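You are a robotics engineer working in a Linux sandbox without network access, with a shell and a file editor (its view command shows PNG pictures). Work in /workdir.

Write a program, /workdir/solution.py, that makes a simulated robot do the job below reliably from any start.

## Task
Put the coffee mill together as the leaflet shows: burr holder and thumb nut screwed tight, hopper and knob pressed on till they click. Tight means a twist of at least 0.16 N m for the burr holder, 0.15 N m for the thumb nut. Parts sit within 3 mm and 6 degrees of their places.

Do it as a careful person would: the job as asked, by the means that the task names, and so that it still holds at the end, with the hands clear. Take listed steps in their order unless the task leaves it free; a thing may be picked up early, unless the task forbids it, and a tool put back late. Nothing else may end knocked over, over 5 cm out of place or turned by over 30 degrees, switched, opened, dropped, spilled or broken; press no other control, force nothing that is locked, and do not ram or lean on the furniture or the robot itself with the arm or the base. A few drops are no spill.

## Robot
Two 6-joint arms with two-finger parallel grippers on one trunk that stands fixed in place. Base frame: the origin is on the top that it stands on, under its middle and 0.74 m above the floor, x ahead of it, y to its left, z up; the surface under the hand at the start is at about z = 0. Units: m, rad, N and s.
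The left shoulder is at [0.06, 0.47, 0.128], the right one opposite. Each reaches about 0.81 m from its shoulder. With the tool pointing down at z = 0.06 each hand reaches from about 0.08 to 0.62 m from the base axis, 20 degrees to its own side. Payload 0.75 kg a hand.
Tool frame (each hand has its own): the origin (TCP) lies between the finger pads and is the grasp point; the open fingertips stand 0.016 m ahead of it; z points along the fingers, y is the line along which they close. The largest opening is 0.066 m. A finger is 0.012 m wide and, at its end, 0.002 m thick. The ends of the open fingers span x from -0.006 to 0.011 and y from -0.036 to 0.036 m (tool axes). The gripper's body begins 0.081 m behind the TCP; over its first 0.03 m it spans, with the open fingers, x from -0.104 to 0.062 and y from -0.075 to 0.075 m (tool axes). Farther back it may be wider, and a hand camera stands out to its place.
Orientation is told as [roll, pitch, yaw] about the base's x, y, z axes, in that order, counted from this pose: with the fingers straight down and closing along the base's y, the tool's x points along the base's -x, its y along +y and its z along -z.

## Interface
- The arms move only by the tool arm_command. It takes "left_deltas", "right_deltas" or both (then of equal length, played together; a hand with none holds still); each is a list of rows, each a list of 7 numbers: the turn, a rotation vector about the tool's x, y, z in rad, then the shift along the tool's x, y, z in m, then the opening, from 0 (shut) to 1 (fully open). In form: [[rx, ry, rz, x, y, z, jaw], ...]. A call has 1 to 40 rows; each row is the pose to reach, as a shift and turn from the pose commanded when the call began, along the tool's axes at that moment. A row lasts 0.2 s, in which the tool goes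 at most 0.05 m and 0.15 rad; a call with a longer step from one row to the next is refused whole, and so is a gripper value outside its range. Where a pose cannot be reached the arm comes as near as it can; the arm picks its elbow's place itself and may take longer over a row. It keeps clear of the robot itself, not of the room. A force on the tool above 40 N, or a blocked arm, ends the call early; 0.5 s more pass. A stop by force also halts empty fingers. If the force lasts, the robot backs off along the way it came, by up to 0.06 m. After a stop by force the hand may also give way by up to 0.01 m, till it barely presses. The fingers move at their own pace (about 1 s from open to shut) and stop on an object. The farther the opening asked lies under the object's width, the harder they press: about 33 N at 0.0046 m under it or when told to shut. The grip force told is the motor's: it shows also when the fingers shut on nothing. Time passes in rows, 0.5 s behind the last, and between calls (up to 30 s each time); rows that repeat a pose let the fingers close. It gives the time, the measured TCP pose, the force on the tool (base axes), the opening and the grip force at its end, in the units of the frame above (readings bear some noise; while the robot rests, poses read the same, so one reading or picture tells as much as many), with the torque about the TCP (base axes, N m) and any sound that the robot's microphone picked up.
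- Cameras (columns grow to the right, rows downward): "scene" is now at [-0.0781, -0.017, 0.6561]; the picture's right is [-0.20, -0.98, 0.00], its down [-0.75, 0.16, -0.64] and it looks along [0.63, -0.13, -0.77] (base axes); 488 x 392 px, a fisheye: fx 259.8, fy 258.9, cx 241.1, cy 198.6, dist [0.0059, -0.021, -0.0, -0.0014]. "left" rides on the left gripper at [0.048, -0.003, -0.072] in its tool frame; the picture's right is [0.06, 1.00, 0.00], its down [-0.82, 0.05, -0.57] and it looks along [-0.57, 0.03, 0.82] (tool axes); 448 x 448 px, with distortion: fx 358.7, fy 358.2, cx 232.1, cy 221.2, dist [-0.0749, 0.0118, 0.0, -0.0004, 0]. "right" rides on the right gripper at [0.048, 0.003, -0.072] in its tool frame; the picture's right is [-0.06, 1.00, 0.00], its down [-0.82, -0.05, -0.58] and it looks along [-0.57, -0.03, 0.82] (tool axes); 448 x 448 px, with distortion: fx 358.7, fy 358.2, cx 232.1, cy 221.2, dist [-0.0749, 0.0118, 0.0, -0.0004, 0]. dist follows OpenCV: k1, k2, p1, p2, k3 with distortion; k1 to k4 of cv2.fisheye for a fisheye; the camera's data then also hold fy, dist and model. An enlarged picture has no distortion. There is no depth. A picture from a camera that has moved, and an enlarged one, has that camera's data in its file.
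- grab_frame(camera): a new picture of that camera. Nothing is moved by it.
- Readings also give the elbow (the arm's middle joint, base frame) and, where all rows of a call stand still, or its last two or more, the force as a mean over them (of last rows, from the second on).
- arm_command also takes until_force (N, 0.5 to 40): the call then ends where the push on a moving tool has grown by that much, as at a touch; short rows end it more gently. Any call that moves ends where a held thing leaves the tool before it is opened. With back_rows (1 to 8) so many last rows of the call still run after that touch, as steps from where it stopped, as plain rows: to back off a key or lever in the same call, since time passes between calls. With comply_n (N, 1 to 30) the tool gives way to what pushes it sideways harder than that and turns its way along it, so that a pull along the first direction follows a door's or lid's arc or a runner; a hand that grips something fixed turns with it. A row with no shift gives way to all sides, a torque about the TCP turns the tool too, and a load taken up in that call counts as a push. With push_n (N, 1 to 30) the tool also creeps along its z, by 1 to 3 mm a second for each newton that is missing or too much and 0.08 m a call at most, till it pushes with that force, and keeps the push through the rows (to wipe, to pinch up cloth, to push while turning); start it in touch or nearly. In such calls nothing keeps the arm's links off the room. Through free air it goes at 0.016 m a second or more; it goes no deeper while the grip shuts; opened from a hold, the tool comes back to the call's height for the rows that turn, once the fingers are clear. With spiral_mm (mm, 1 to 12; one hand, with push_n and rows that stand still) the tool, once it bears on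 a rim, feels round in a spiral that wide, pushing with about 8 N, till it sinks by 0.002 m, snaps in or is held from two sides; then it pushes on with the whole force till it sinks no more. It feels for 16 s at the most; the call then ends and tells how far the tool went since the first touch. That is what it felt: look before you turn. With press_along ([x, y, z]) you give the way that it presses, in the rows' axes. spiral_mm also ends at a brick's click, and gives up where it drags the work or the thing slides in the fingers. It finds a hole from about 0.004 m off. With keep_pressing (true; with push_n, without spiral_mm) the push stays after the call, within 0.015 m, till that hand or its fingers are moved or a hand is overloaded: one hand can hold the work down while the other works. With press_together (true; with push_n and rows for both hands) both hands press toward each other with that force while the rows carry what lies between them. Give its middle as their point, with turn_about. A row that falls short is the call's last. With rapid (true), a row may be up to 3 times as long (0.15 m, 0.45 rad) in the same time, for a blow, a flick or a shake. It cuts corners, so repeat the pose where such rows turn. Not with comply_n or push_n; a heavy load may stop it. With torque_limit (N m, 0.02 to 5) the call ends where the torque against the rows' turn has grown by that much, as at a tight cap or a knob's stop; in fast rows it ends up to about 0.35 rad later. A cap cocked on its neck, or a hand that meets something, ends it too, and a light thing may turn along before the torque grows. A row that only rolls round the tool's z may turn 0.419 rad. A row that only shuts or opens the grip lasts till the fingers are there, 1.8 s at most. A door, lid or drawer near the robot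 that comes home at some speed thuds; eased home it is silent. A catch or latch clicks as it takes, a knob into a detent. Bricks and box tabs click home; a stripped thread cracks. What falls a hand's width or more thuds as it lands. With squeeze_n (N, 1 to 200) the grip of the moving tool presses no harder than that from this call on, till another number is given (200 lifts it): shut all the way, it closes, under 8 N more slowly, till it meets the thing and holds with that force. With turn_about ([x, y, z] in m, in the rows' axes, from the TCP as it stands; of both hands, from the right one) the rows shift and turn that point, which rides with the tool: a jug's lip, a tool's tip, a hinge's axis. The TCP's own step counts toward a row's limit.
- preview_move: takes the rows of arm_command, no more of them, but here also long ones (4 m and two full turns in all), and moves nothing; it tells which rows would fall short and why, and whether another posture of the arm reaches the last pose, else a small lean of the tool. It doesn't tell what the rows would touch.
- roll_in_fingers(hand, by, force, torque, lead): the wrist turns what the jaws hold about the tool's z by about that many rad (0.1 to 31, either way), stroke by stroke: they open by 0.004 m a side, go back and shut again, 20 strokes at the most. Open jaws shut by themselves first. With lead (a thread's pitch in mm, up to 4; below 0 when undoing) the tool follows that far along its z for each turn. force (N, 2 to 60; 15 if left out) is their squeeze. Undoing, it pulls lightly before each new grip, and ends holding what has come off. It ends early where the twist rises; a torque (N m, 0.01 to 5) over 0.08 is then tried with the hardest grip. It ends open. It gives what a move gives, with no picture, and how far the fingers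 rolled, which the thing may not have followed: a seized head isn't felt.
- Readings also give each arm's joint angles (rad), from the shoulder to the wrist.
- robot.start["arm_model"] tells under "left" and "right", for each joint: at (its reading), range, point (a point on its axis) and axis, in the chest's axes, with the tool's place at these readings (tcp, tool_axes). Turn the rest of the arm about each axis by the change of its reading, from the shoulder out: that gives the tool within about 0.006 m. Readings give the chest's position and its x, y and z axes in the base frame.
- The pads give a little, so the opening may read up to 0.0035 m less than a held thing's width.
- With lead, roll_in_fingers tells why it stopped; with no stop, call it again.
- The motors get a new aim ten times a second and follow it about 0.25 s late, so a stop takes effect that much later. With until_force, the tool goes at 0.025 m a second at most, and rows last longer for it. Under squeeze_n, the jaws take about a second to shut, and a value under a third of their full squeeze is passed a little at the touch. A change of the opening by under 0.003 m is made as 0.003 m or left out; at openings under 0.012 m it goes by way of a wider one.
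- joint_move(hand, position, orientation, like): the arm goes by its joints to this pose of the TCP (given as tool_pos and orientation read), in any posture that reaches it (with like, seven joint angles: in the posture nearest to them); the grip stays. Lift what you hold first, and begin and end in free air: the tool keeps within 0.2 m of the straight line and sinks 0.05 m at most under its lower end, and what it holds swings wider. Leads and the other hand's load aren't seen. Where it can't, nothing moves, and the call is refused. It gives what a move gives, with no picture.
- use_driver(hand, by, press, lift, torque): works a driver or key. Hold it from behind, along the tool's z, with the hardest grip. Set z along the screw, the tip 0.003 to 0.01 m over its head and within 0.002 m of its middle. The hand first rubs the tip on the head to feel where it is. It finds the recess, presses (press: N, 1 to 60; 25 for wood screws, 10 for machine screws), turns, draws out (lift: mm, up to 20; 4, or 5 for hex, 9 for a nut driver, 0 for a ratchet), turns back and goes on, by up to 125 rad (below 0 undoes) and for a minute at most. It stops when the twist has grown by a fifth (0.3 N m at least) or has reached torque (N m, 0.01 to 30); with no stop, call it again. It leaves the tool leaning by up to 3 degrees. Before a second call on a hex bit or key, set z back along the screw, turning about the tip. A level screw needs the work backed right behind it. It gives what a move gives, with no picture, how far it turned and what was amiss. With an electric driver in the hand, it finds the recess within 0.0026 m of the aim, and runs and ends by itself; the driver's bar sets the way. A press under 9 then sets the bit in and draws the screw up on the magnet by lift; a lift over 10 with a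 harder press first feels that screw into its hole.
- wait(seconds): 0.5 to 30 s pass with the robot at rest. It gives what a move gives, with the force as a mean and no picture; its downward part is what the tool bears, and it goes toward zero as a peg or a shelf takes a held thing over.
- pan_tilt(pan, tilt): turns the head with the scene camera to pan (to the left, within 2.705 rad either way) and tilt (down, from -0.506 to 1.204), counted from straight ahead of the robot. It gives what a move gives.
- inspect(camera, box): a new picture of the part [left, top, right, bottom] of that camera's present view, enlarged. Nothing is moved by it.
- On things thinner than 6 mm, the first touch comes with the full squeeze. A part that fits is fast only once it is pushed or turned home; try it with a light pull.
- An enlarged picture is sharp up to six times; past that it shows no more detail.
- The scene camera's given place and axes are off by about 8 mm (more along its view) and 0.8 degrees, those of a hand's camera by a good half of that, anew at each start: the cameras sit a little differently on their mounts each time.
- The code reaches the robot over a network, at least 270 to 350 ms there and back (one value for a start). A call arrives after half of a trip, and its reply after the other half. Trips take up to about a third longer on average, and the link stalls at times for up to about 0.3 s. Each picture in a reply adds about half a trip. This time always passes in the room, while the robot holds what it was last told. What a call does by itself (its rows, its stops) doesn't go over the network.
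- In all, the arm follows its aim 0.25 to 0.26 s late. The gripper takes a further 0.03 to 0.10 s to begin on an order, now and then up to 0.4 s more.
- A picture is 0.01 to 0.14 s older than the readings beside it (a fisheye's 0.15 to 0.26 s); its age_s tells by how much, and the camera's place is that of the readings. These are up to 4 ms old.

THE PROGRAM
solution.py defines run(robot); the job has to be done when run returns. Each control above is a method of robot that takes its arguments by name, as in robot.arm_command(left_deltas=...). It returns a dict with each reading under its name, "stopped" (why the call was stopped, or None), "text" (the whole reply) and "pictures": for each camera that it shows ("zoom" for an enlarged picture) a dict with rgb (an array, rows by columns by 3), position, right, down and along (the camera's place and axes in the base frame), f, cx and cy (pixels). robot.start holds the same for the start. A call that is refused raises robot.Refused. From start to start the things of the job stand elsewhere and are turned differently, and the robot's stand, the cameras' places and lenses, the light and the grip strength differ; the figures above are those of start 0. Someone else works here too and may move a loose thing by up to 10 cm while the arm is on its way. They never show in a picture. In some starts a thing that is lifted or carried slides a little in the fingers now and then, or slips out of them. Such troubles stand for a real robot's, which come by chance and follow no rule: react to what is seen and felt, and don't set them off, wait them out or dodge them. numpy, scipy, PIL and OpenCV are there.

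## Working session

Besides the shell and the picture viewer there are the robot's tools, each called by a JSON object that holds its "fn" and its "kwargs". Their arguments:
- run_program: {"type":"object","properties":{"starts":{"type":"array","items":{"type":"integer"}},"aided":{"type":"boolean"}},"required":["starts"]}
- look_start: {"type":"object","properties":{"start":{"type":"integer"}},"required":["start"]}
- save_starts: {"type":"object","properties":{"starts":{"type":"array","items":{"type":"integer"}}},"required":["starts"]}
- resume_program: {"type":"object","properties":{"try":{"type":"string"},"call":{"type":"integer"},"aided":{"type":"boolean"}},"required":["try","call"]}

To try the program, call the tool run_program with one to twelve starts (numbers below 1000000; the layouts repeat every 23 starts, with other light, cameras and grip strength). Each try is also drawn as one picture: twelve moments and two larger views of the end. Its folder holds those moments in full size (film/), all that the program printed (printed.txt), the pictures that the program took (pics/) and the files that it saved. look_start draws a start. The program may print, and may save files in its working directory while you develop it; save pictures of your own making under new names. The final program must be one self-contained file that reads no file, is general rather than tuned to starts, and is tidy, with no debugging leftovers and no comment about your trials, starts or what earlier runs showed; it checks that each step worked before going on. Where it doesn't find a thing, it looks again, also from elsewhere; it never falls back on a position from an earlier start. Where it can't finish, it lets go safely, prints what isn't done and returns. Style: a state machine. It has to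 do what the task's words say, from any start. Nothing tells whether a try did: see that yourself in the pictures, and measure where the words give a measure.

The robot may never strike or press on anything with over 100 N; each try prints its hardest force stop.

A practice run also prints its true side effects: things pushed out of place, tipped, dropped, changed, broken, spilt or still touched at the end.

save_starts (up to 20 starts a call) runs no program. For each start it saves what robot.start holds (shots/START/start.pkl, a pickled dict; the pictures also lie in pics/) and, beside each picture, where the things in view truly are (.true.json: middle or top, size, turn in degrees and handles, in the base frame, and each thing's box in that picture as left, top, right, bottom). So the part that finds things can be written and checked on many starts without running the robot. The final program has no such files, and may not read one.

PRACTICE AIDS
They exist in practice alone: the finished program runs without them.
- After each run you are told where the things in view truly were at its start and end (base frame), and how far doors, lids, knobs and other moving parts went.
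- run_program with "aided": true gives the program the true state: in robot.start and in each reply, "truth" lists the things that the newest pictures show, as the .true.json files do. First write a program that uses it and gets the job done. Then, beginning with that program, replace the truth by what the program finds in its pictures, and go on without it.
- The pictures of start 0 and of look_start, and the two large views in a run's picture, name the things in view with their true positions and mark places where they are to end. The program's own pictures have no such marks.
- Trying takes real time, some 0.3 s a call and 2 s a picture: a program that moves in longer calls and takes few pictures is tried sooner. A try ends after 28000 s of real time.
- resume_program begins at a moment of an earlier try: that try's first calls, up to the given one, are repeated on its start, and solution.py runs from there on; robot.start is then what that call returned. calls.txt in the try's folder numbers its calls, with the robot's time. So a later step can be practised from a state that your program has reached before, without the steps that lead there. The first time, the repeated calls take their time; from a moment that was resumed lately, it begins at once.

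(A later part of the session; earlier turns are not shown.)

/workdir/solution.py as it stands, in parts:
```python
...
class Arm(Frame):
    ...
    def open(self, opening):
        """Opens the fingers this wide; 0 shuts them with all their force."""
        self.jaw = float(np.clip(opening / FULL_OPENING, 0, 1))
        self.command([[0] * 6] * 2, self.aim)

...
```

View /workdir/pics/m148.png

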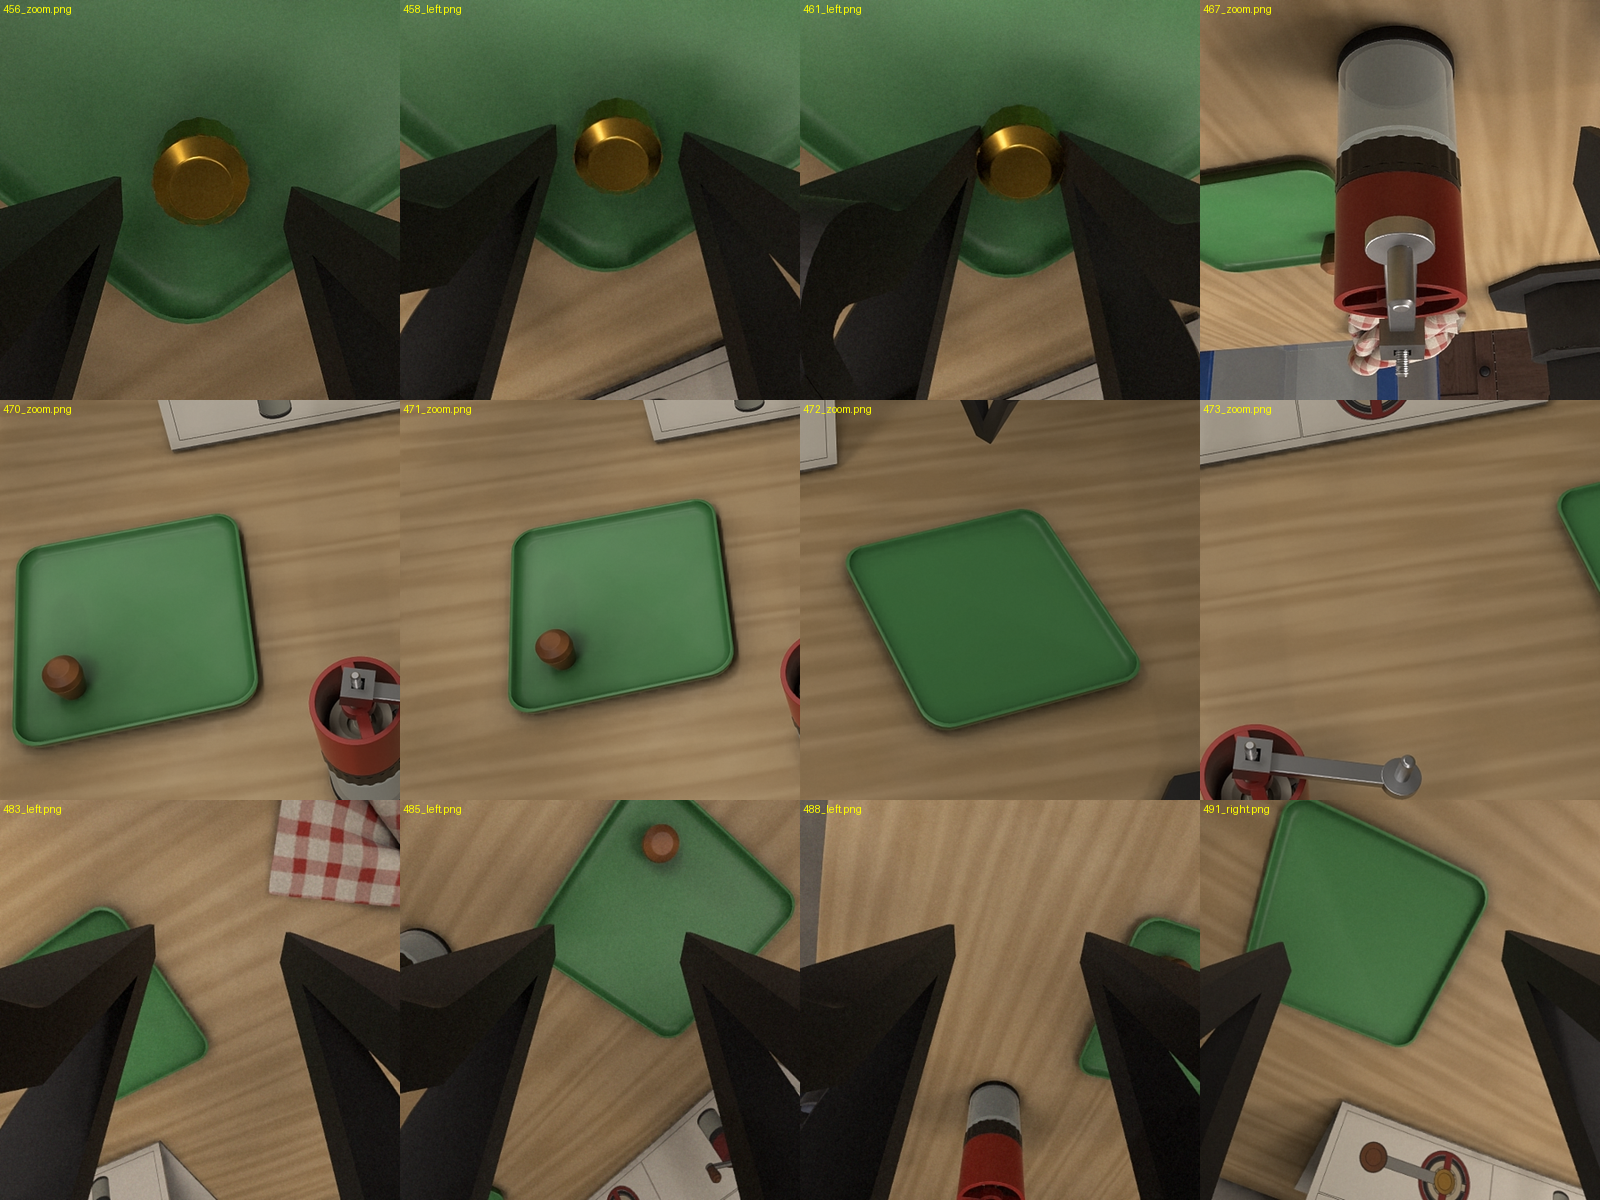

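```bash
cd /workdir && cmp solution.py final_050.py && echo same && wc -l solution.py && python3 -c "import ast;ast.parse(open('solution.py').read());print('parses')" && grep -nE "open\(|truth|pickle|imwrite|\.save\(|DEV|TODO" solution.py; ls; ls -d tries/* 2>/dev/null | tail -15
```

```text
same
1963 solution.py
parses
859:    def open(self, opening):
1272:        arm.open(0)
1274:            arm.open(part.spec.opening * MM)
1286:        arm.open(opening or part.spec.opening * MM)
1661:                arm.open(FULL_OPENING if wide else max(arm.width, self.part.spec.opening * MM))
1896:        arm.open(52 * MM)
1937:        self.helper.open(FULL_OPENING)
1953:        arm.open(0)
1954:        arm.open(FULL_OPENING)
dev
final_044.py
final_050.py
pics
runs
shots
solution.py
src
src_028
src_029
src_030
src_036
src_040
src_041
src_043
src_044
src_050
start0
```

```bash
cd /workdir && ls runs | tail -15 && d=$(ls -d runs/050*148* | head -1) && ls $d $d/film && cat $d/printed.txt | tail -30 && wc -l $d/calls.txt && ls $d/pics | wc -l
```

```text
049_start3
049_start5
049_start7
050_start145
050_start146
050_start147
050_start148
050_start149
050_start150
050_start151
050_start152
050_start153
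050_start154
050_start155
050_start156
runs/050_start148:
calls.txt
film
film.png
pics
printed.txt
solution.py

runs/050_start148/film:
00_0s.png
01_63s.png
02_123s.png
03_200s.png
04_322s.png
05_501s.png
06_768s.png
07_959s.png
08_1192s.png
09_1499s.png
10_1849s.png
11_2260s.png
insert: the nut has left the left hand
search: the nut is nowhere to be seen
search: the nut is nowhere to be seen
search: the nut is nowhere to be seen
search: the nut is nowhere to be seen
search: the nut is nowhere to be seen
search: the nut is nowhere to be seen
search: the nut is nowhere to be seen
search: the nut is nowhere to be seen
search: the nut is nowhere to be seen
search: the nut is nowhere to be seen
search: the nut is nowhere to be seen
search: the nut is nowhere to be seen
Not done: nut, knob
777 runs/050_start148/calls.txt
766
```

```bash
cd /workdir && sed -n 1130,1560p solution.py
```

```text
    def raised(self, arm, pose, rise):
        """The pose, raised by this much or as far as the arm can."""
        for height in np.arange(rise, 0, -0.02):
            with suppress(Trouble):
                return self.within_reach(arm, pose.shifted(height * UP))
        return pose

    def travel(self, arm, goal):
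        """Takes the tool to goal by the lowest arch that keeps clear of the parts and the other hand."""
        start, cloud, others = arm.tool.pose(), self.moving_cloud(arm), cKDTree(self.obstacles(arm.tool, arm.load))
        if np.linalg.norm(goal.p - start.p) < 3 * MM and np.allclose(goal.R, start.R, atol=0.02):
            return

        def gap(pose):
            return min(0.03, others.query(pose.world(cloud), distance_upper_bound=0.03)[0].min())

        ends, ways = [(end.p, gap(end) - 3 * MM) for end in (start, goal)], []
        for height in max(start.p[2], goal.p[2]) + np.arange(0, 0.13, 0.025):
            corners = [self.raised(arm, end, height - end.p[2]) for end in (start, goal) if end.p[2] < height - 8 * MM]
            path = arm.path([*corners, goal], 0.03)
            spare = min(gap(pose) - min(0.025, *(room + 0.2 * np.linalg.norm(pose.p - p) for p, room in ends))
                        for pose in map(arm.tool_at, path))
            ways.append((spare, path))
            if spare > 0:
                break
        spare, path = max(ways, key=lambda way: way[0])
        if spare < -12 * MM:
            raise Trouble(f'the {arm.side} hand has no free way to {np.round(goal.p, 3)}')
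        arm.follow(path)

    def withdraw(self, arm):
        """Draws the hand straight out from among the parts."""
        tool, others = arm.tool.pose(), self.obstacles(arm.load, *(a.tool for a in self.arms))
        level_hand = arm.is_level()
        near = others[np.linalg.norm((others - tool.p) * (1, 1, level_hand), axis=1) < 0.05]
        if len(near) and level_hand:
            back = min(TIP + 28 * MM - tool.local(near)[:, 2].min(), 55 * MM)
            if back > 3 * MM:
                arm.go(tool.shifted(-back * tool.axis), push=0)
        elif len(near):
            rise = near[:, 2].max() + 14 * MM - tool.world(self.moving_cloud(arm))[:, 2].min()
            if rise > 3 * MM:
                arm.go(self.raised(arm, tool, rise), step=0.01, push=0)

    def move(self, arm, goal):
        """Travels to goal; a change between a level and a downward hand is made beside the work."""
        if arm.is_level() != (goal.axis[2] > -0.4):
            yaw = -50 * DEG * arm.sign
            stages = [hand_pose(arm.shoulder * [1, 1, 0] + 0.27 * level(yaw) + 0.22 * UP, yaw, 35 * DEG),
                      level_pose(arm.shoulder * [1, 1, 0] + 0.34 * level(yaw) + 0.2 * UP, yaw, 0)]
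            here, there = stages[::-1] if arm.is_level() else stages
            self.travel(arm, here)
            arm.swing(arm.angles_for(there))
        self.travel(arm, goal)

    def rest(self, arm):
        self.move(arm, hand_pose((0.32, 0.3 * arm.sign, 0.25), -0.6 * arm.sign))

    def watch(self, arm):
        """Takes the hand to where its camera sees the mill from the side."""
        arm.jaw, middle = 1.0, (self.mill() or [self.spot])[0].pose().p + 0.1 * UP
        self.move(arm, self.looking_pose(arm, middle, bearing(middle - arm.shoulder), 20 * DEG, 0.27))

    # Taking and letting go

    def yard(self, arm, part):
        """A place and heading on the bare table at which the arm has room to tip a fallen part up."""
        others, options = cKDTree(self.obstacles(part, *(arm.tool for arm in self.arms))), []
        for x, y, yaw in product((0.1, 0.14), (0.17, 0.23), np.arange(0, 360, 30) * DEG):
            poses = [hand_pose((x, y * arm.sign, z), yaw + spin, pitch) for z in (0.02, 0.1)
                     for spin, pitch in ((np.pi, 0), (-0.3, TIP_FROM), (0.3, TIP_FROM), (0, TIP_TO))]
            if arm.reaches(*poses):
                gap = min(others.query(pose.world(OPEN_HAND.cloud[::4]))[0].min() for pose in poses)
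                options.append((gap, Pose(about_z(yaw), (x, y * arm.sign, 0))))
        return max(options, key=lambda option: option[0])[1]

    def grips(self, arm, part):
        """The grips to choose from, each with its cost. A fallen part is taken aslant only where it can be tipped."""
        if not part.fallen():
            return [(part.grip(spin, pitch * DEG, 2 * MM), pitch / 12)
                    for spin, pitch in product(part.spins(15), (0, 15, 30))]
        in_yard = self.yard(arm, part).inverse() @ part.stance()
        aslant = [spin for spin in part.spins(15) if abs(wrap(in_yard.yaw + spin)) < 0.3
                  and np.linalg.norm(in_yard.p[:2]) < 0.04 and (spin == 0 or len(part.spins(15)) > 2)]
        return ([(part.grip(spin, TIP_FROM, 3 * MM), 0) for spin in aslant]
                + [(part.grip(spin, 0, 3 * MM), 10) for spin in part.spins(15)])

    def plan_grip(self, part, arms, lowest=0.0):
        """The arm, and its tool's pose on the part, that take it with room to spare and within reach.

        Where a tray's rim leaves no room, the fingertips stay above the rim.
        """
        stance, cloud, options = part.stance(), hand_shape(part.spec.opening * MM).cloud, []
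        others = self.obstacles(part, *(arm.tool for arm in self.arms))
        others = cKDTree(others[others[:, 2] > lowest])
        for arm in arms:
            out = (stance.p - arm.shoulder) * [1, 1, 0]
            for grip, cost in self.grips(arm, part):
                grip = grip.shifted(max(0, lowest - (stance @ grip).world(cloud)[:, 2].min()) * UP)
                tool, above = stance @ grip, self.over_part(part, grip, 10 * MM)
                gap = min(others.query(pose.world(cloud), distance_upper_bound=0.02)[0].min()
                          for pose in (tool, tool.towards(above, 0.5)))
                cost += (max(0, 15 * MM - gap) / (4 * MM)) ** 2 + np.linalg.norm(out) / 0.08
                cost += max(0, tool.world(cloud)[:, 0].max() - WORK_AREA_DEPTH) / 0.02
                cost += 0.3 * abs(wrap(tool.yaw + np.pi - bearing(out)))
                if gap > 4.5 * MM:
                    options.append((cost, arm, grip, (tool, above.shifted(8 * MM * unit(out)))))
        for _, arm, grip, poses in sorted(options, key=lambda option: option[0]):
            if arm.reaches(*poses):
                return arm, grip
        if lowest < TRAY_RIM:
            return self.plan_grip(part, arms, TRAY_RIM + 0.5 * MM)
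        raise Trouble(f'no hand can take the {part.name}')

    def over_part(self, part, grip, clear):
        """The tool's pose above its grip on the part, the fingertips this far over the part's top."""
        stance = part.stance()
        rise = stance.local(part.cloud())[:, 2].max() + clear - grip.world(OPEN_HAND.cloud)[:, 2].min()
        return stance @ grip.shifted(rise * UP)

    def hover(self, arm, part, grip, clear=0.04):
        arm.jaw = part.spec.opening * MM / FULL_OPENING
        self.move(arm, self.within_reach(arm, self.over_part(part, grip, clear)))

    def take(self, arm, part, grip):
        """From above the part: lines the fingers up, lowers them round it and shuts them."""
        arm.go(self.over_part(part, grip, 6 * MM))
        for _ in range(3):
            if not self.study(arm, [part]):
                if part.parent is None:
                    part.forget()
                raise Trouble(f'the {part.name} is not under the {arm.side} hand')
            goal = self.over_part(part, grip, 6 * MM)
            if np.linalg.norm((goal.p - arm.tool.pose().p)[:2]) < 1.5 * MM:
                break
            arm.go(goal)
        arm.go(part.stance() @ grip, step=0.008)
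        self.study(arm, [part])
        self.shut_on(arm, part, grip)

    def shut_on(self, arm, part, grip):
        arm.settle(part.stance() @ grip)
        arm.open(0)
        if arm.width < 3 * MM or not part.fallen() and abs(arm.width - part.width) > 2.5 * MM:
            arm.open(part.spec.opening * MM)
            raise Trouble(f'the {arm.side} hand has missed the {part.name}')
        arm.load, arm.load_width = part, arm.width

    def let_go(self, arm, base, opening=None):
        """Takes the strain off the held part and opens the fingers; from now on it hangs on base."""
        part = arm.load
        arm.press(0)
        arm.load = None
        if part.parent is arm.tool:
            part.attach(base, slack())
        part.loosen(slack(0.7, 0.7, 0.7, 2))
        arm.open(opening or part.spec.opening * MM)


# ------------------------------------------------------ finding the parts

TABLE = (0.04, -0.58), (0.5, 0.58)
SURE_AGREEMENT = 0.58
COLOURS = {'jar': (117, 112, 101), 'holder': (32, 33, 29), 'spindle': (88, 85, 69), 'ring': (144, 137, 114),
           'hopper': (78, 30, 17), 'crank': (98, 98, 92), 'nut': (79, 67, 19), 'knob': (84, 58, 32)}


def colour_distance(seen, known):
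    """How far a colour is from a known one; light and camera alone make up to about 1.5."""
    a, b = (np.log(np.array([r / g, b / g, r + g + b])) for r, g, b in np.add([seen, known], 4.0))
    return np.linalg.norm((a - b) / np.r_[0.11 + 0.17 * np.abs(b[:2]), 0.5])


class Finder:
    """Finds the trays and the loose parts, with the head's camera or a hand's."""

    def __init__(self, bench):
        self.bench, self.belief, self.head, self.outlines = bench, bench.belief, None, []

    def aim_head(self):
        link = self.bench.link
        link.call('pan_tilt', pan=-0.2, tilt=1.0)
        picture = link.call('grab_frame', camera='scene')['pictures']['scene']
        self.head = Camera(self.belief, link, 'scene', None, Pose(), picture, slack(10, 12, 0.9, 0.9))

    def find_trays(self):
        view = self.head.look()
        red, green, blue = np.moveaxis(view.smooth, 2, 0)
        mask = (green > 1.2 * red + 3) & (green > 1.15 * blue + 3)
        self.outlines = []
        for contour in cv2.findContours(mask.astype(np.uint8), cv2.RETR_EXTERNAL, cv2.CHAIN_APPROX_NONE)[0]:
            pixels = cv2.convexHull(contour)[:, 0].astype(float)
            area = cv2.contourArea(view.on_level(pixels, TRAY_RIM)[:, :2].astype(np.float32))
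            if 0.6 * TRAY_AREA < area < 1.5 * TRAY_AREA:
                self.outlines.append((view, pixels))

    def trays(self):
        """The corners of each tray's rim."""
        boxes = [cv2.boxPoints(cv2.minAreaRect(view.on_level(pixels, TRAY_RIM)[:, :2].astype(np.float32)))
                 for view, pixels in self.outlines]
        return [np.c_[box, np.full(4, TRAY_RIM)] for box in boxes]

    def rims(self):
        """Points along the outer and the inner edge of the trays' rims."""
        squares = [tray.mean(0) + share * (tray - tray.mean(0)) for tray in self.trays() for share in (1, 0.94)]
        return np.vstack([np.zeros((0, 3))] + [between(s[i - 1], s[i], 4 * MM) for s in squares for i in range(4)])

    def floor(self, point):
        inside = any(cv2.pointPolygonTest(tray[:, :2].astype(np.float32), tuple(point[:2]), False) > 0
                     for tray in self.trays())
        return TRAY_FLOOR if inside else 0.0

    def survey(self):
        """Looks with the head's camera where a part was dropped, at the trays and at the table, till all are found."""
        loose = self.bench.loose_parts()
        dropped = [part.pose().p * [1, 1, 0] for part in loose if part.upset and not part.shape]
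        trays = [tray.mean(0) for tray in self.trays()]
        table = [np.array([x, y, 0]) for y in (-0.12, 0.12, -0.36, 0.36) for x in (0.34, 0.14)]
        for middles in filter(None, (dropped, trays, table)):
            self.review(*(self.head.look(middle + circle(0.14, 0.02, 0.05)[0]) for middle in middles))
            if all(part.shape for part in loose):
                break

    def peer(self, arm, point, radius, aside=0.0):
        """Looks round this point from above with the arm's camera; near the shoulder, the hand keeps in front of it."""
        out = (point - arm.shoulder)[:2]
        yaw = bearing(out) - arm.sign * (aside + 70 * DEG * (np.linalg.norm(out) < 0.33))
        self.bench.move(arm, self.bench.looking_pose(arm, point, yaw, 65 * DEG, 0.32))
        self.review(arm.camera.look(point + circle(radius, 0, 0.05)[0]))

    def scout(self, part):
        """Looks for a part that the head does not show with the hands' cameras."""
        for arm in self.bench.arms:
            for x, y in ((0.36, 0.28), (0.33, 0.08), (0.14, 0.14)):
                if part.shape is None:
                    self.peer(arm, np.array([x, y * arm.sign, 0]), 0.2)
            self.bench.rest(arm)

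    def find_mill(self, arm):
        """Finds the mill again after it has been moved: roughly with the head's camera, then with this hand's."""
        bench, mill = self.bench, self.bench.mill()
        for hand in bench.arms:
            bench.rest(hand)
        mill[0].loosen(slack(50))
        view = self.head.look(mill[0].pose().p + circle(0.18, 0.05, 0.05)[0])
        found = bench.confirm(view, sorted(mill, key=lambda part: -part.width * part.height))
        mill[0].loosen(slack(3))
        bench.watch(arm)
        if not found or not bench.study(arm, mill, 0.02):
            raise Trouble('the mill is nowhere to be seen')
        for part in mill:
            if part.name in ('spindle', 'crank'):
                bench.find_spin(arm.camera.look(part.cloud(), 6 * MM), part)

    def review(self, *views):
        """Confirms the loose parts that the pictures should show, and searches them for the missing ones."""
        bench, seen = self.bench, []
        for view in views:
            shown = [part for part in bench.loose_parts() if part.shape and view.share_shown(part) > 0.7]
            confirmed = bench.confirm(view, shown)
            for part in shown:
                if part in confirmed:
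                    seen.append((view, part))
                else:
                    part.forget()
        finds = [(*self.trial(view, part, pose), view, part)
                 for part in bench.loose_parts() if not part.shape for view in views
                 for lie in ((0, 0, 0), *part.fall.lies * part.upset) for pose in self.hunt(view, part, lie)]
        for score, pose, view, part in sorted(finds, key=lambda find: -find[0]):
            cloud = pose.world(SHAPES[part.name].cloud)
            apart = cKDTree(bench.obstacles()).query(cloud)[0].mean() > 8 * MM
            denials = sum(np.linalg.norm(cloud.mean(0) - point) < 0.03 for point in part.not_at)
            mistaken = view.camera is self.head and denials > 1
            if score > SURE_AGREEMENT and apart and not mistaken and not part.shape:
                part.found(pose, slack(100, 2, 2, 5) if part.upset else slack(100, 0.2, 0.1, 5))
                view.fit([part])
                seen.append((view, part))
        for view, part in seen:
            if part.shape and part.spec.period:
                bench.find_spin(view, part)
        for part in bench.loose_parts():
            part.loosen(slack(1.5))

    def resting(self, part, pose):
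        """The pose, at the height at which the part touches the table or a tray."""
        cloud = pose.world(SHAPES[part.name].cloud)
        return pose.shifted((self.floor(cloud.mean(0)) - cloud[:, 2].min()) * UP)

    def trial(self, view, part, pose):
        """How well the part agrees with the picture near this pose, and where; the belief stays as it was."""
        before, may_lean = self.belief.snapshot(), part.upset and view.camera is not self.head
        self.belief.cov *= 0
        part.found(pose, slack(4, 2, 5, 5) if may_lean else slack(4, 1, 0.3, 5))
        score, fitted = view.seek(part, tries=2) if view.share_shown(part) > 0.8 else 0.0, part.pose()
        if score > LEAST_AGREEMENT:
            dark_foot_up = part.name == 'jar' and pose.lean > 135 * DEG
            colour = COLOURS['holder' if dark_foot_up else part.name]
            score -= 0.1 * max(0, colour_distance(view.colour(part), colour) - 1.5)
            score -= 0.15 * (part.name in ('nut', 'knob'))  # so few edges are easily mistaken
        part.forget()
        self.belief.restore(before)
        score += 0.05 * part.upset * pose.axis @ part.pose().axis  # in doubt, it still points the way it did
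        flat = turn_between(fitted.R @ pose.R[2], UP)
        return score, self.resting(part, fitted if flat[2, 2] < np.cos(4 * DEG) else Pose(flat @ fitted.R, fitted.p))

    def hunt(self, view, part, lie):
        """The few poses on the table at which the edges of the part, lying this way, fit the picture best."""
        shape, grain, finds = SHAPES[part.name], view.strange_grain(), []
        lying = turn(np.multiply(lie, DEG))
        cloud = shape.cloud @ lying.T
        foot = np.r_[cloud.mean(0)[:2], cloud[:, 2].min()]
        period = 360 if abs(lying[2, 2]) < 0.99 else part.spec.period * (part.upset or part.name == 'crank')
        for us, vs in product(*(np.array_split(np.arange(0, size, 4.0), 4) for size in view.size)):
            places = view.on_level(np.array(list(product(us, vs))), TRAY_FLOOR / 2)
            places = places[np.all((places[:, :2] > TABLE[0]) & (places[:, :2] < TABLE[1]), axis=1)]
            for yaw in range(0, period + 1, 8) if len(places) else ():
                turned = Pose(about_z(yaw * DEG)) @ Pose(lying, -foot)
                pose = turned.shifted(places.mean(0))
                eye = pose.local(view.pose().p)
                points, tangents = shape.outline(eye, 4 * MM)
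                keep = np.flatnonzero(~shape.hides(points, eye))
                keep = keep[::len(keep) // 50 + 1]
                pixels = view.pixel((places[:, None] + turned.world(points[keep])).reshape(-1, 3))
                normals = view.normals(pose, points[keep], tangents[keep])[1]
                scores = view.match(pixels.reshape(len(places), -1, 2), normals, grain)
                finds.append((scores.max(), turned.shifted(places[scores.argmax()])))
        poses, most = [], 6 if part.upset else 3
        for _, pose in sorted(finds, key=lambda find: -find[0]):
            if len(poses) < most and all(np.linalg.norm(pose.p - other.p) > 8 * MM for other in poses):
                poses.append(pose)
        return [self.resting(part, pose) for pose in poses]


# --------------------------------------------------------------- the job

@dataclass
class Thread:
    pitch: float  # mm
    push: float  # N, while it runs
    hold: float  # N, while it is tightened; this keeps the jar from turning on the table
    opening: float  # mm, between the strokes
    last_turns: tuple = ()  # rad, till the pads slip: rubbing on the part below adds to the twist that is felt


THREADS = {'holder': Thread(4, 13, 26, 62), 'nut': Thread(1, 2, 2, 36, (0.55, 0.55))}
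SEAT_TWIST, TIGHT_TWIST = 0.18, 0.23
TOUCH = 18  # N, more than the joints' friction shows
MOST_SETBACKS = 12
PIN = np.array([SPECS['knob'].x * MM, 0, 0])
State = Enum('State', 'START SEARCH CALIBRATE PREPARE PICK INSERT CHECK FASTEN FINISH '
                      'RECOVER EXAMINE SET_DOWN GIVE_UP END')
CARRYING = State.SET_DOWN, State.INSERT


class Job:
    """The state machine. Each state is a method that gives the next state or raises Trouble."""

    def __init__(self, robot):
        self.bench = Bench(robot)
        self.finder, self.link, self.parts = Finder(self.bench), self.bench.link, self.bench.parts
        self.to_do, self.uncalibrated = list(self.parts.values()), list(self.bench.arms)
        self.worker, self.helper = self.bench.arms
        self.state, self.failed, self.setbacks, self.grip, self.fastened = State.START, None, 0, None, False

    @property
    def part(self):
        return self.to_do[0]

    def run(self):
        while self.state is not State.END:
            try:
                self.state = getattr(self, self.state.name.lower())()
            except (Trouble, ArithmeticError, LookupError, ValueError) as trouble:
                self.state = self.retry(State.RECOVER, trouble)

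    def retry(self, state, reason):
        """Goes on with this state after a setback, unless there have been too many."""
        print(f'{self.state.name.lower()}: {reason}')
        self.setbacks += 1
        if self.state is State.GIVE_UP:
            return State.END
        if self.state is not State.RECOVER:
            self.failed = self.state
        return state if self.setbacks <= MOST_SETBACKS else State.GIVE_UP

    # States

    def start(self):
        """Takes the hands out of the head's view and finds the trays."""
        for arm in self.bench.arms:
            arm.swing(arm.q)
        for arm in self.bench.arms:
            self.bench.rest(arm)
        if self.finder.head is None:
            self.finder.aim_head()
        self.finder.find_trays()
        return State.SEARCH

    def search(self):
        """Finds the loose parts."""
        for arm in self.bench.arms:
            self.bench.rest(arm)
        self.finder.survey()
        if self.part.shape is None:
            self.finder.scout(self.part)
        if self.part.shape is None:
            self.part.upset = True
            raise Trouble(f'the {self.part.name} is nowhere to be seen')
        return State.CALIBRATE if self.uncalibrated else State.EXAMINE if self.part.upset else State.PREPARE

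    def calibrate(self):
        """Learns where each hand and its camera truly are, then picks the place to build the mill."""
        bench = self.bench
        while self.uncalibrated:
            arm = self.uncalibrated[0]
            bench.calibrate_camera(arm)
            known = [part for part in bench.loose_parts() if part.shape]
            nearest = min(known, key=lambda part: np.linalg.norm(part.pose().p - arm.shoulder)).pose().p
            group = [part for part in known if np.linalg.norm(part.pose().p - nearest) < 0.16]
            group.sort(key=lambda part: -part.width)
            middle = np.mean([part.pose().p for part in group], 0)
            before, good_looks = bench.belief.snapshot(), 0
            for aside, down in ((0, 70), (-70, 60), (70, 60)):
                yaw = bearing(middle - arm.shoulder) + aside * DEG
                bench.travel(arm, bench.looking_pose(arm, middle, yaw, down * DEG, 0.26))
                good_looks += bool(bench.study(arm, group, 0.03))
            if good_looks < 2:
                bench.belief.restore(before)
                arm.loosen(JOINT_OFFSETS)
                raise Trouble(f'the {arm.side} camera does not show the parts')
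            bench.rest(arm)
```

```bash
cd /workdir && sed -n 1560,1963p solution.py
```

```text
            bench.rest(arm)
            self.uncalibrated.pop(0)
        bench.rims = self.finder.rims()
        others = cKDTree(bench.obstacles(*(arm.tool for arm in bench.arms))[:, :2])
        spots = np.array([(x, y, 0) for x in (160, 155, 150, 145) for y in range(-30, 31, 10)]) * MM
        cost = np.linalg.norm(spots - (0.16, 0, 0), axis=1) + 5 * np.maximum(0.04 - others.query(spots[:, :2])[0], 0)
        bench.spot.place(None, Pose(p=spots[cost.argmin()]), slack())
        return State.PREPARE

    def prepare(self):
        """Chooses the hand for the part; the other one watches. Nut and knob need the crank where it can get at it."""
        bench, part = self.bench, self.part
        if part.shape is None:
            return State.SEARCH
        self.worker, self.grip = bench.plan_grip(part, [self.worker] if part.parent else bench.arms)
        self.helper, self.fastened = bench.other(self.worker), False
        bench.watch(self.helper)
        if part.name == 'nut' and part.parent is None:
            self.aim_crank(self.parts['crank'], bearing(self.helper.shoulder - self.parts['jar'].pose().p))
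        elif part.name == 'knob' and part.parent is None:
            self.aim_crank(self.parts['nut'], 0.0)
        return State.PICK

    def pick(self):
        """Goes over the part, makes sure that nothing has been moved, and takes it."""
        bench, arm, part = self.bench, self.worker, self.part
        known = [loose for loose in bench.loose_parts() if loose.shape]
        bench.hover(arm, part, self.grip)
        self.finder.review(arm.camera.look())
        gone = [loose.name for loose in known if loose.shape is None]
        if gone:
            return self.retry(State.SEARCH, f'not in its place any more: {", ".join(gone)}')
        self.grip = bench.plan_grip(part, [arm])[1]
        bench.hover(arm, part, self.grip)
        part.taken_at = part.pose() if part.parent is None else part.taken_at
        bench.take(arm, part, self.grip)
        part.attach(arm.tool, slack(1, 0.5, 0.8, 2))
        bench.study(arm, [part])
        return State.SET_DOWN if part.fallen() else State.INSERT

    def insert(self):
        """Carries the part to the mill, lines it up with both cameras and lowers it into its place."""
        bench, arm, part, spec = self.bench, self.worker, self.part, self.part.spec
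        bench.withdraw(arm)
        spin = self.choose_spin()
        bench.travel(arm, self.holding(spec.gates[0] * MM + 14 * MM, spin))
        part.loosen(slack(2, 2, 4, 4))
        if part.name == 'crank':
            part.base.loosen(slack(spin=15))
        if not self.look():
            return self.retry(State.SET_DOWN, f'the {part.name} has turned in the {arm.side} hand')
        self.link.heard = ''
        for gate in spec.gates:
            self.line_up((gate + 3) * MM, spin)
            if gate != spec.gates[-1]:
                self.lower((gate - 3) * MM, spin)
        for height in between(np.array(spec.gates[-1] + 3.0), np.array(spec.rest - 0.5), 5.5)[1:]:
            spin = self.lower(height * MM, spin)
        bench.let_go(arm, part.base)
        part.loosen(slack(0, 1.5, 6 if part.name == 'crank' else 1.5))
        bench.withdraw(arm)
        return State.CHECK

    def check(self):
        """Looks how the part sits, and decides whether to take it again, fasten it or go on."""
        part, spec = self.part, self.part.spec
        if part.parent is not part.base:
            return State.PREPARE
        if not self.look():
            part.forget()
            raise Trouble(f'the {part.name} is not on the mill')
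        if spec.period:
            self.bench.find_spin(self.worker.camera.look(part.cloud(), 6 * MM), part)
        seating = part.seating()
        height, aside = seating.p[2] / MM, np.linalg.norm(seating.p[:2]) / MM
        amiss = aside > spec.stray or height > spec.rest + 3.5 or seating.lean > spec.sag * DEG
        if amiss and not self.fastened:
            return self.retry(State.PREPARE, f'the {part.name} does not sit right')
        if self.fastened and height > spec.seat + 2.5:
            self.fastened = False
            raise Trouble(f'the {part.name} stands {height - spec.seat:.1f} mm over its seat')
        if spec.seat < spec.rest and not self.fastened:
            return State.FASTEN
        self.note_fitted(self.to_do.pop(0))
        self.setbacks, self.fastened = 0, False
        return State.PREPARE if self.to_do else State.FINISH

    def fasten(self):
        {'holder': self.screw, 'hopper': self.press_hopper, 'nut': self.screw_nut, 'knob': self.pinch_knob}[
            self.part.name]()
        self.fastened = True
        return State.CHECK

    def recover(self):
        """Frees the hands after a setback and looks for the mill; only a part being carried stays in the fingers."""
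        bench = self.bench
        for arm in (self.worker, self.helper):
            if arm.load and self.failed not in CARRYING:
                bench.let_go(arm, arm.load.base)
            elif not arm.load:
                wide = arm.is_level() or not self.to_do
                arm.open(FULL_OPENING if wide else max(arm.width, self.part.spec.opening * MM))
            bench.withdraw(arm)
        if self.uncalibrated:
            return State.START
        bench.watch(self.helper)
        if bench.mill() and not bench.study(self.helper, bench.mill()):
            self.finder.find_mill(self.helper)
        if self.worker.load:
            return self.failed
        if self.failed is State.INSERT and not self.part.shape and np.linalg.norm(self.part.seating().p[:2]) < 0.02:
            # It has slipped out right over its place, and may have fallen into it.
            self.part.found(self.part.over_place(self.part.spec.rest * MM, self.part.seating().yaw), slack())
            self.part.attach(self.part.base, slack(2, 5, 4, 10))
        return State.CHECK if self.to_do else State.FINISH

    def examine(self):
        """Has a close look at a part that may have fallen over, to tell how it lies."""
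        part, middle = self.part, self.part.cloud().mean(0)
        arm = min(self.bench.arms, key=lambda arm: np.linalg.norm(middle - arm.shoulder))
        part.forget()
        self.finder.peer(arm, middle, 0.1, len(part.not_at) % 2 * 40 * DEG)
        if part.shape is None:
            part.not_at.append(middle)
            return self.retry(State.SEARCH, f'the {part.name} is not where it seemed to be')
        return State.PREPARE

    def set_down(self):
        """Lays the held part in the yard; if it has been taken aslant there, it is tipped up by a quarter turn."""
        bench, arm, part = self.bench, self.worker, self.part
        pitch = -np.arcsin(self.grip.R[2, 0])
        turned = abs(pitch) < 0.1 and self.grip.R[0, 0] > 0
        tool = bench.yard(arm, part) @ hand_pose((0, 0, 0), np.pi * turned, TIP_TO if pitch < -0.1 else pitch)

        def over_table(cloud, clear):
            return tool.shifted((clear - tool.world(cloud)[:, 2].min()) * UP)

        arm.go(bench.raised(arm, arm.tool.pose(), 0.03), step=0.01, push=0)
        bench.travel(arm, over_table(bench.moving_cloud(arm), 0.05))
        part.loosen(slack(2, 2, 4, 4))
        if bench.study(arm, [part]):
            arm.go(over_table(bench.moving_cloud(arm), 6 * MM))
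            goal = over_table(bench.moving_cloud(arm), -1 * MM)
        else:
            goal = over_table(arm.tool.shape.cloud, 3 * MM)
        arm.go(goal, step=0.004, push=0, until_force=TOUCH)
        part.upset = True
        bench.let_go(arm, None)
        bench.withdraw(arm)
        return self.retry(State.EXAMINE, f'the {part.name} has to be taken anew')

    def finish(self):
        """Takes the hands away and has a last look at the whole mill."""
        outer = [self.parts[name] for name in ('hopper', 'holder', 'crank', 'nut', 'knob')]
        seen = set()
        for arm in (self.helper, self.worker):
            self.bench.watch(arm)
            seen.update(self.bench.study(arm, outer))
        for arm in self.bench.arms:
            self.bench.rest(arm)
        missing = [part.name for part in outer if part not in seen]
        print(f'Not seen in place at the end: {", ".join(missing)}' if missing else 'The mill is put together.')
        return State.END

    def give_up(self):
        """Says what is left to do, puts a held part back and takes the hands away."""
        print('Not done:', ', '.join(part.name for part in self.to_do) or 'the last look')
        bench, arm = self.bench, self.worker
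        if arm.load and self.failed in CARRYING:
            goal = arm.load.taken_at @ arm.load.value.inverse()
            bench.withdraw(arm)
            bench.travel(arm, bench.raised(arm, goal, 0.04))
            arm.go(goal, step=0.008, push=0)
        if arm.load:
            bench.let_go(arm, None)
        for arm in (self.worker, self.helper):
            bench.withdraw(arm)
            bench.rest(arm)
        return State.END

    # Putting a part on

    def look(self):
        """Looks at the part and at what it goes on with both hands' cameras; tells whether the part was seen."""
        marks = self.marks()
        seen = {part for arm in (self.helper, self.worker) for part in self.bench.study(arm, marks + [self.part])}
        if marks and seen.isdisjoint(marks):
            raise Trouble('the mill is not in its place')
        return self.part in seen

    def marks(self):
        return [self.parts[name] for name in self.part.spec.marks]

    def holding(self, height, spin):
        """The tool's pose that holds the part at this height over its place."""
        return self.part.over_place(height, spin) @ self.part.value.inverse()

    def choose_spin(self):
        """The part's turn on its base at which the hand's camera looks across the helper's view."""
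        spec, arm = self.part.spec, self.worker
        spins = np.arange(0, 360, spec.key or 15) * DEG
        for spin in sorted(spins, key=lambda s: self.holding(0, s).R[0, 0]):
            highest, lowest = (self.holding(z * MM, spin) for z in (spec.gates[0] + 16, spec.seat))
            if arm.reaches(highest, lowest, roll=ROLL_RANGE - 0.2):
                return spin
        raise Trouble(f'the {arm.side} hand cannot bring the {self.part.name} to the mill')

    def line_up(self, height, spin):
        for attempt in range(7):
            self.worker.go(self.holding(height, spin), step=0.01)
            self.worker.settle(self.holding(height, spin), 0.5 * MM)
            self.look()
            seating = self.part.seating()
            askew = abs(wrap(seating.yaw - spin)) if self.part.spec.key else 0
            error = max(np.linalg.norm(seating.p[:2]) / (0.45 * MM), abs(seating.p[2] - height) / (1.5 * MM),
                        seating.lean / (1.2 * DEG), askew / (2 * DEG))
            if error < 1 + 0.25 * attempt:
                return
        raise Trouble(f'the {self.part.name} will not line up')

    def lower(self, height, spin):
        """Lowers the part and gives its spin there. A ring that bears on the rim is turned till its lugs sink in."""
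        arm, part, tries = self.worker, self.part, [(spin, 0), (spin, 2)]
        if part.name == 'ring' and height < part.spec.gates[-1] * MM:
            way = np.copysign(DEG, arm.rolled)
            tries = [(spin + way * angle, 0) for angle in (0, 0, -10, -20, *range(0, 180, 10))]
        for spin, push in tries:
            arm.go(self.holding(height, spin), step=0.003, push=push)
            self.bench.study(self.helper, self.marks() + [part])
            if part.seating().p[2] < height + 3.5 * MM:
                return spin
        raise Trouble(f'the {part.name} does not go in')

    def note_fitted(self, part):
        """A fitted part sits true on its base; only the jar may stand anywhere, and the crank sags at first."""
        seat = Pose(part.seating().upright().R, np.array([part.spec.x, 0, part.spec.seat]) * MM)
        across, lean = {'jar': (100, 0.05), 'spindle': (0.3, 0.5), 'crank': (0.3, 20)}.get(part.name, (0.2, 0.2))
        part.tie(seat, slack(across, 0.1, lean, 90))
        part.fitted = True

    # Fastening

    def grip_for_turning(self, part, angle):
        """The wrist's roll and the grip on a part of the mill from which it can best be turned clockwise by angle."""
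        arm = self.worker
        options = [(arm.angles_for(part.stance() @ grip), grip) for grip in map(part.grip, part.spins(5))]
        options = [(arm.roll_sign * q[5], grip) for q, grip in options if q is not None and abs(q[5]) < ROLL_RANGE]
        if not options:
            raise Trouble(f'the {arm.side} hand cannot reach the {part.name}')
        return min(options, key=lambda option: abs(option[0] + angle / 2))

    def take_on_mill(self, part, grip):
        self.bench.hover(self.worker, part, grip, 0.02)
        self.bench.take(self.worker, part, grip)

    def aim_crank(self, handle, heading):
        """Turns the spindle, by the crank's hub or by the nut, till the crank points this way."""
        bench, arm, crank, spindle = self.bench, self.worker, self.parts['crank'], self.parts['spindle']
        for _ in range(3):
            angle = wrap(crank.pose().yaw - heading)
            if abs(angle) < 7 * DEG:
                return
            self.take_on_mill(handle, self.grip_for_turning(handle, angle)[1])
            before = arm.rolled
            arm.roll(np.clip(before + angle, -ROLL_RANGE, ROLL_RANGE) - before, 0.15, 0.12)
            spindle.nudge([0, 0, 0, 0, 0, before - arm.rolled])
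            spindle.loosen(slack(0, 0, 1, 3))
            bench.let_go(arm, spindle)
            self.note_fitted(handle)
            crank.loosen(slack(0, 0.3, 2))
            bench.withdraw(arm)
            for eye in (self.helper, arm):
                bench.study(eye, [self.parts['hopper'], crank])
        raise Trouble('the crank does not turn')

    def screw(self):
        """Screws the part down stroke by stroke till the twist rises at its seat, and tightens it."""
        arm, part, thread = self.worker, self.part, THREADS[self.part.name]
        self.take_on_mill(part, self.grip_for_turning(part, 2 * ROLL_RANGE)[1])
        for _ in range(int((part.spec.rest - part.spec.seat) / thread.pitch) + 6):
            if self.stroke(thread):
                break
            self.regrip()
        else:
            raise Trouble(f'the {part.name} does not come tight')
        for angle in thread.last_turns:
            self.regrip()
            arm.press(thread.hold)
            arm.roll(angle, 0.2)
            self.release(thread, strained=True)
        self.bench.withdraw(arm)

    def stroke(self, thread):
        """Turns the part as far as the wrist goes, or till it is seated; tells whether it has come tight."""
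        arm, part = self.worker, self.part
        turns_left, before = (part.seating().p[2] / MM - part.spec.seat) / thread.pitch, arm.rolled
        arm.press(thread.push)
        seated = arm.roll(ROLL_RANGE - 0.1 - before, 0.3 if turns_left > 2 else 0.08, SEAT_TWIST)
        tight = seated and self.tighten(thread)
        turned = arm.rolled - before
        part.nudge([0, 0, -np.clip(turned / (2 * np.pi), 0, max(turns_left, 0)) * thread.pitch * MM, 0, 0, -turned])
        self.release(thread, strained=seated)
        return tight

    def tighten(self, thread):
        """Turns on very slowly; tells whether the part has held more than the twist that makes it tight."""
        arm = self.worker
        room = min(0.6, ROLL_RANGE + 0.05 - arm.rolled)
        if room < 0.1:
            return False
        arm.press(thread.hold)
        return arm.roll(room, 0.02, TIGHT_TWIST)

    def release(self, thread, strained):
        """Opens the fingers after a stroke; a hard one may have shifted the mill."""
        self.part.loosen(slack(spin=10 if strained else 2))
        self.parts['jar'].loosen(slack(3 if strained else 1))
        self.parts['spindle'].loosen(slack(0, 0, 0.5, 6 if strained else 3))
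        self.bench.let_go(self.worker, self.part.base, thread.opening * MM)

    def regrip(self):
        """Turns the open hand back and takes hold for the next stroke."""
        arm, part = self.worker, self.part
        roll, grip = self.grip_for_turning(part, 2 * ROLL_RANGE)
        arm.roll(roll - arm.rolled)
        if not self.look():
            raise Trouble(f'the {part.name} is not on its thread')
        self.bench.shut_on(arm, part, grip)

    def press_hopper(self):
        """Presses on the hopper's rim with the fingertips, harder and harder, till it clicks."""
        arm, part = self.worker, self.part

        def on_rim(clear):
            return hand_pose(part.pose().world((part.height + clear + TIP) * UP), self.setbacks * 0.7 % np.pi)

        arm.open(52 * MM)
        arm.go(on_rim(4 * MM))
        self.look()
        arm.settle(on_rim(2 * MM))
        arm.go(on_rim(-0.5 * MM), step=0.002, push=0)
        for force in (8, 16, 19, 22, 25, 28, 31, 34):
            if not self.clicked():
                arm.press(force)
        arm.press(0)
        self.bench.withdraw(arm)
        if not self.clicked():
            raise Trouble('the hopper has not clicked')

    def clicked(self):
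        return 'snap' in self.link.heard or 'click' in self.link.heard

    def reach_crank(self, pose_at, opening, parts):
        """Brings the helper's level fingers to the crank's end; pose_at gives their pose so far short of it."""
        arm = self.helper
        arm.jaw = opening / FULL_OPENING
        self.bench.move(arm, pose_at(0.06))
        seen = self.bench.study(arm, parts)
        for short in (0.04, 0.032):
            arm.go(pose_at(short))
            seen += self.bench.study(arm, parts)
        if self.parts['crank'] not in seen:
            raise Trouble(f'the {arm.side} camera does not show the crank')
        arm.go(pose_at(0), step=0.008)
        self.bench.study(arm, parts)
        arm.settle(pose_at(0), 1 * MM)

    def screw_nut(self):
        """The helper's fingers stand on both sides of the crank's end, so that the spindle cannot turn along."""
        crank = self.parts['crank']

        def beside_disc(short):
            out = crank.pose().yaw
            return level_pose(crank.pose().world(PIN + 8 * MM * UP) + short * level(out), out + np.pi, 0)

        self.reach_crank(beside_disc, 36 * MM, [self.parts['hopper'], crank])
        self.screw()
        self.helper.open(FULL_OPENING)
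        self.bench.withdraw(self.helper)
        crank.loosen(slack(0, 0.5, 3))
        self.bench.watch(self.helper)

    def pinch_knob(self):
        """The helper squeezes knob and crank together between its fingers, which puts no load on the mill."""
        crank, knob, arm = self.parts['crank'], self.part, self.helper

        def round_knob(short):
            out = crank.pose().yaw + arm.sign * np.pi / 2
            middle = crank.pose().world(PIN + (knob.spec.seat * MM + knob.height + 1 * MM) / 2 * UP)
            return level_pose(middle + (short + 5 * MM) * level(out), out + np.pi, arm.sign * np.pi / 2)

        self.bench.rest(self.worker)
        self.reach_crank(round_knob, FULL_OPENING, [crank, knob])
        arm.open(0)
        arm.open(FULL_OPENING)
        self.bench.withdraw(arm)
        knob.loosen(slack(0.3, 2, 1))
        self.bench.watch(self.worker)
        if not self.clicked():
            raise Trouble('the knob has not clicked')


def run(robot):
    Job(robot).run()
```

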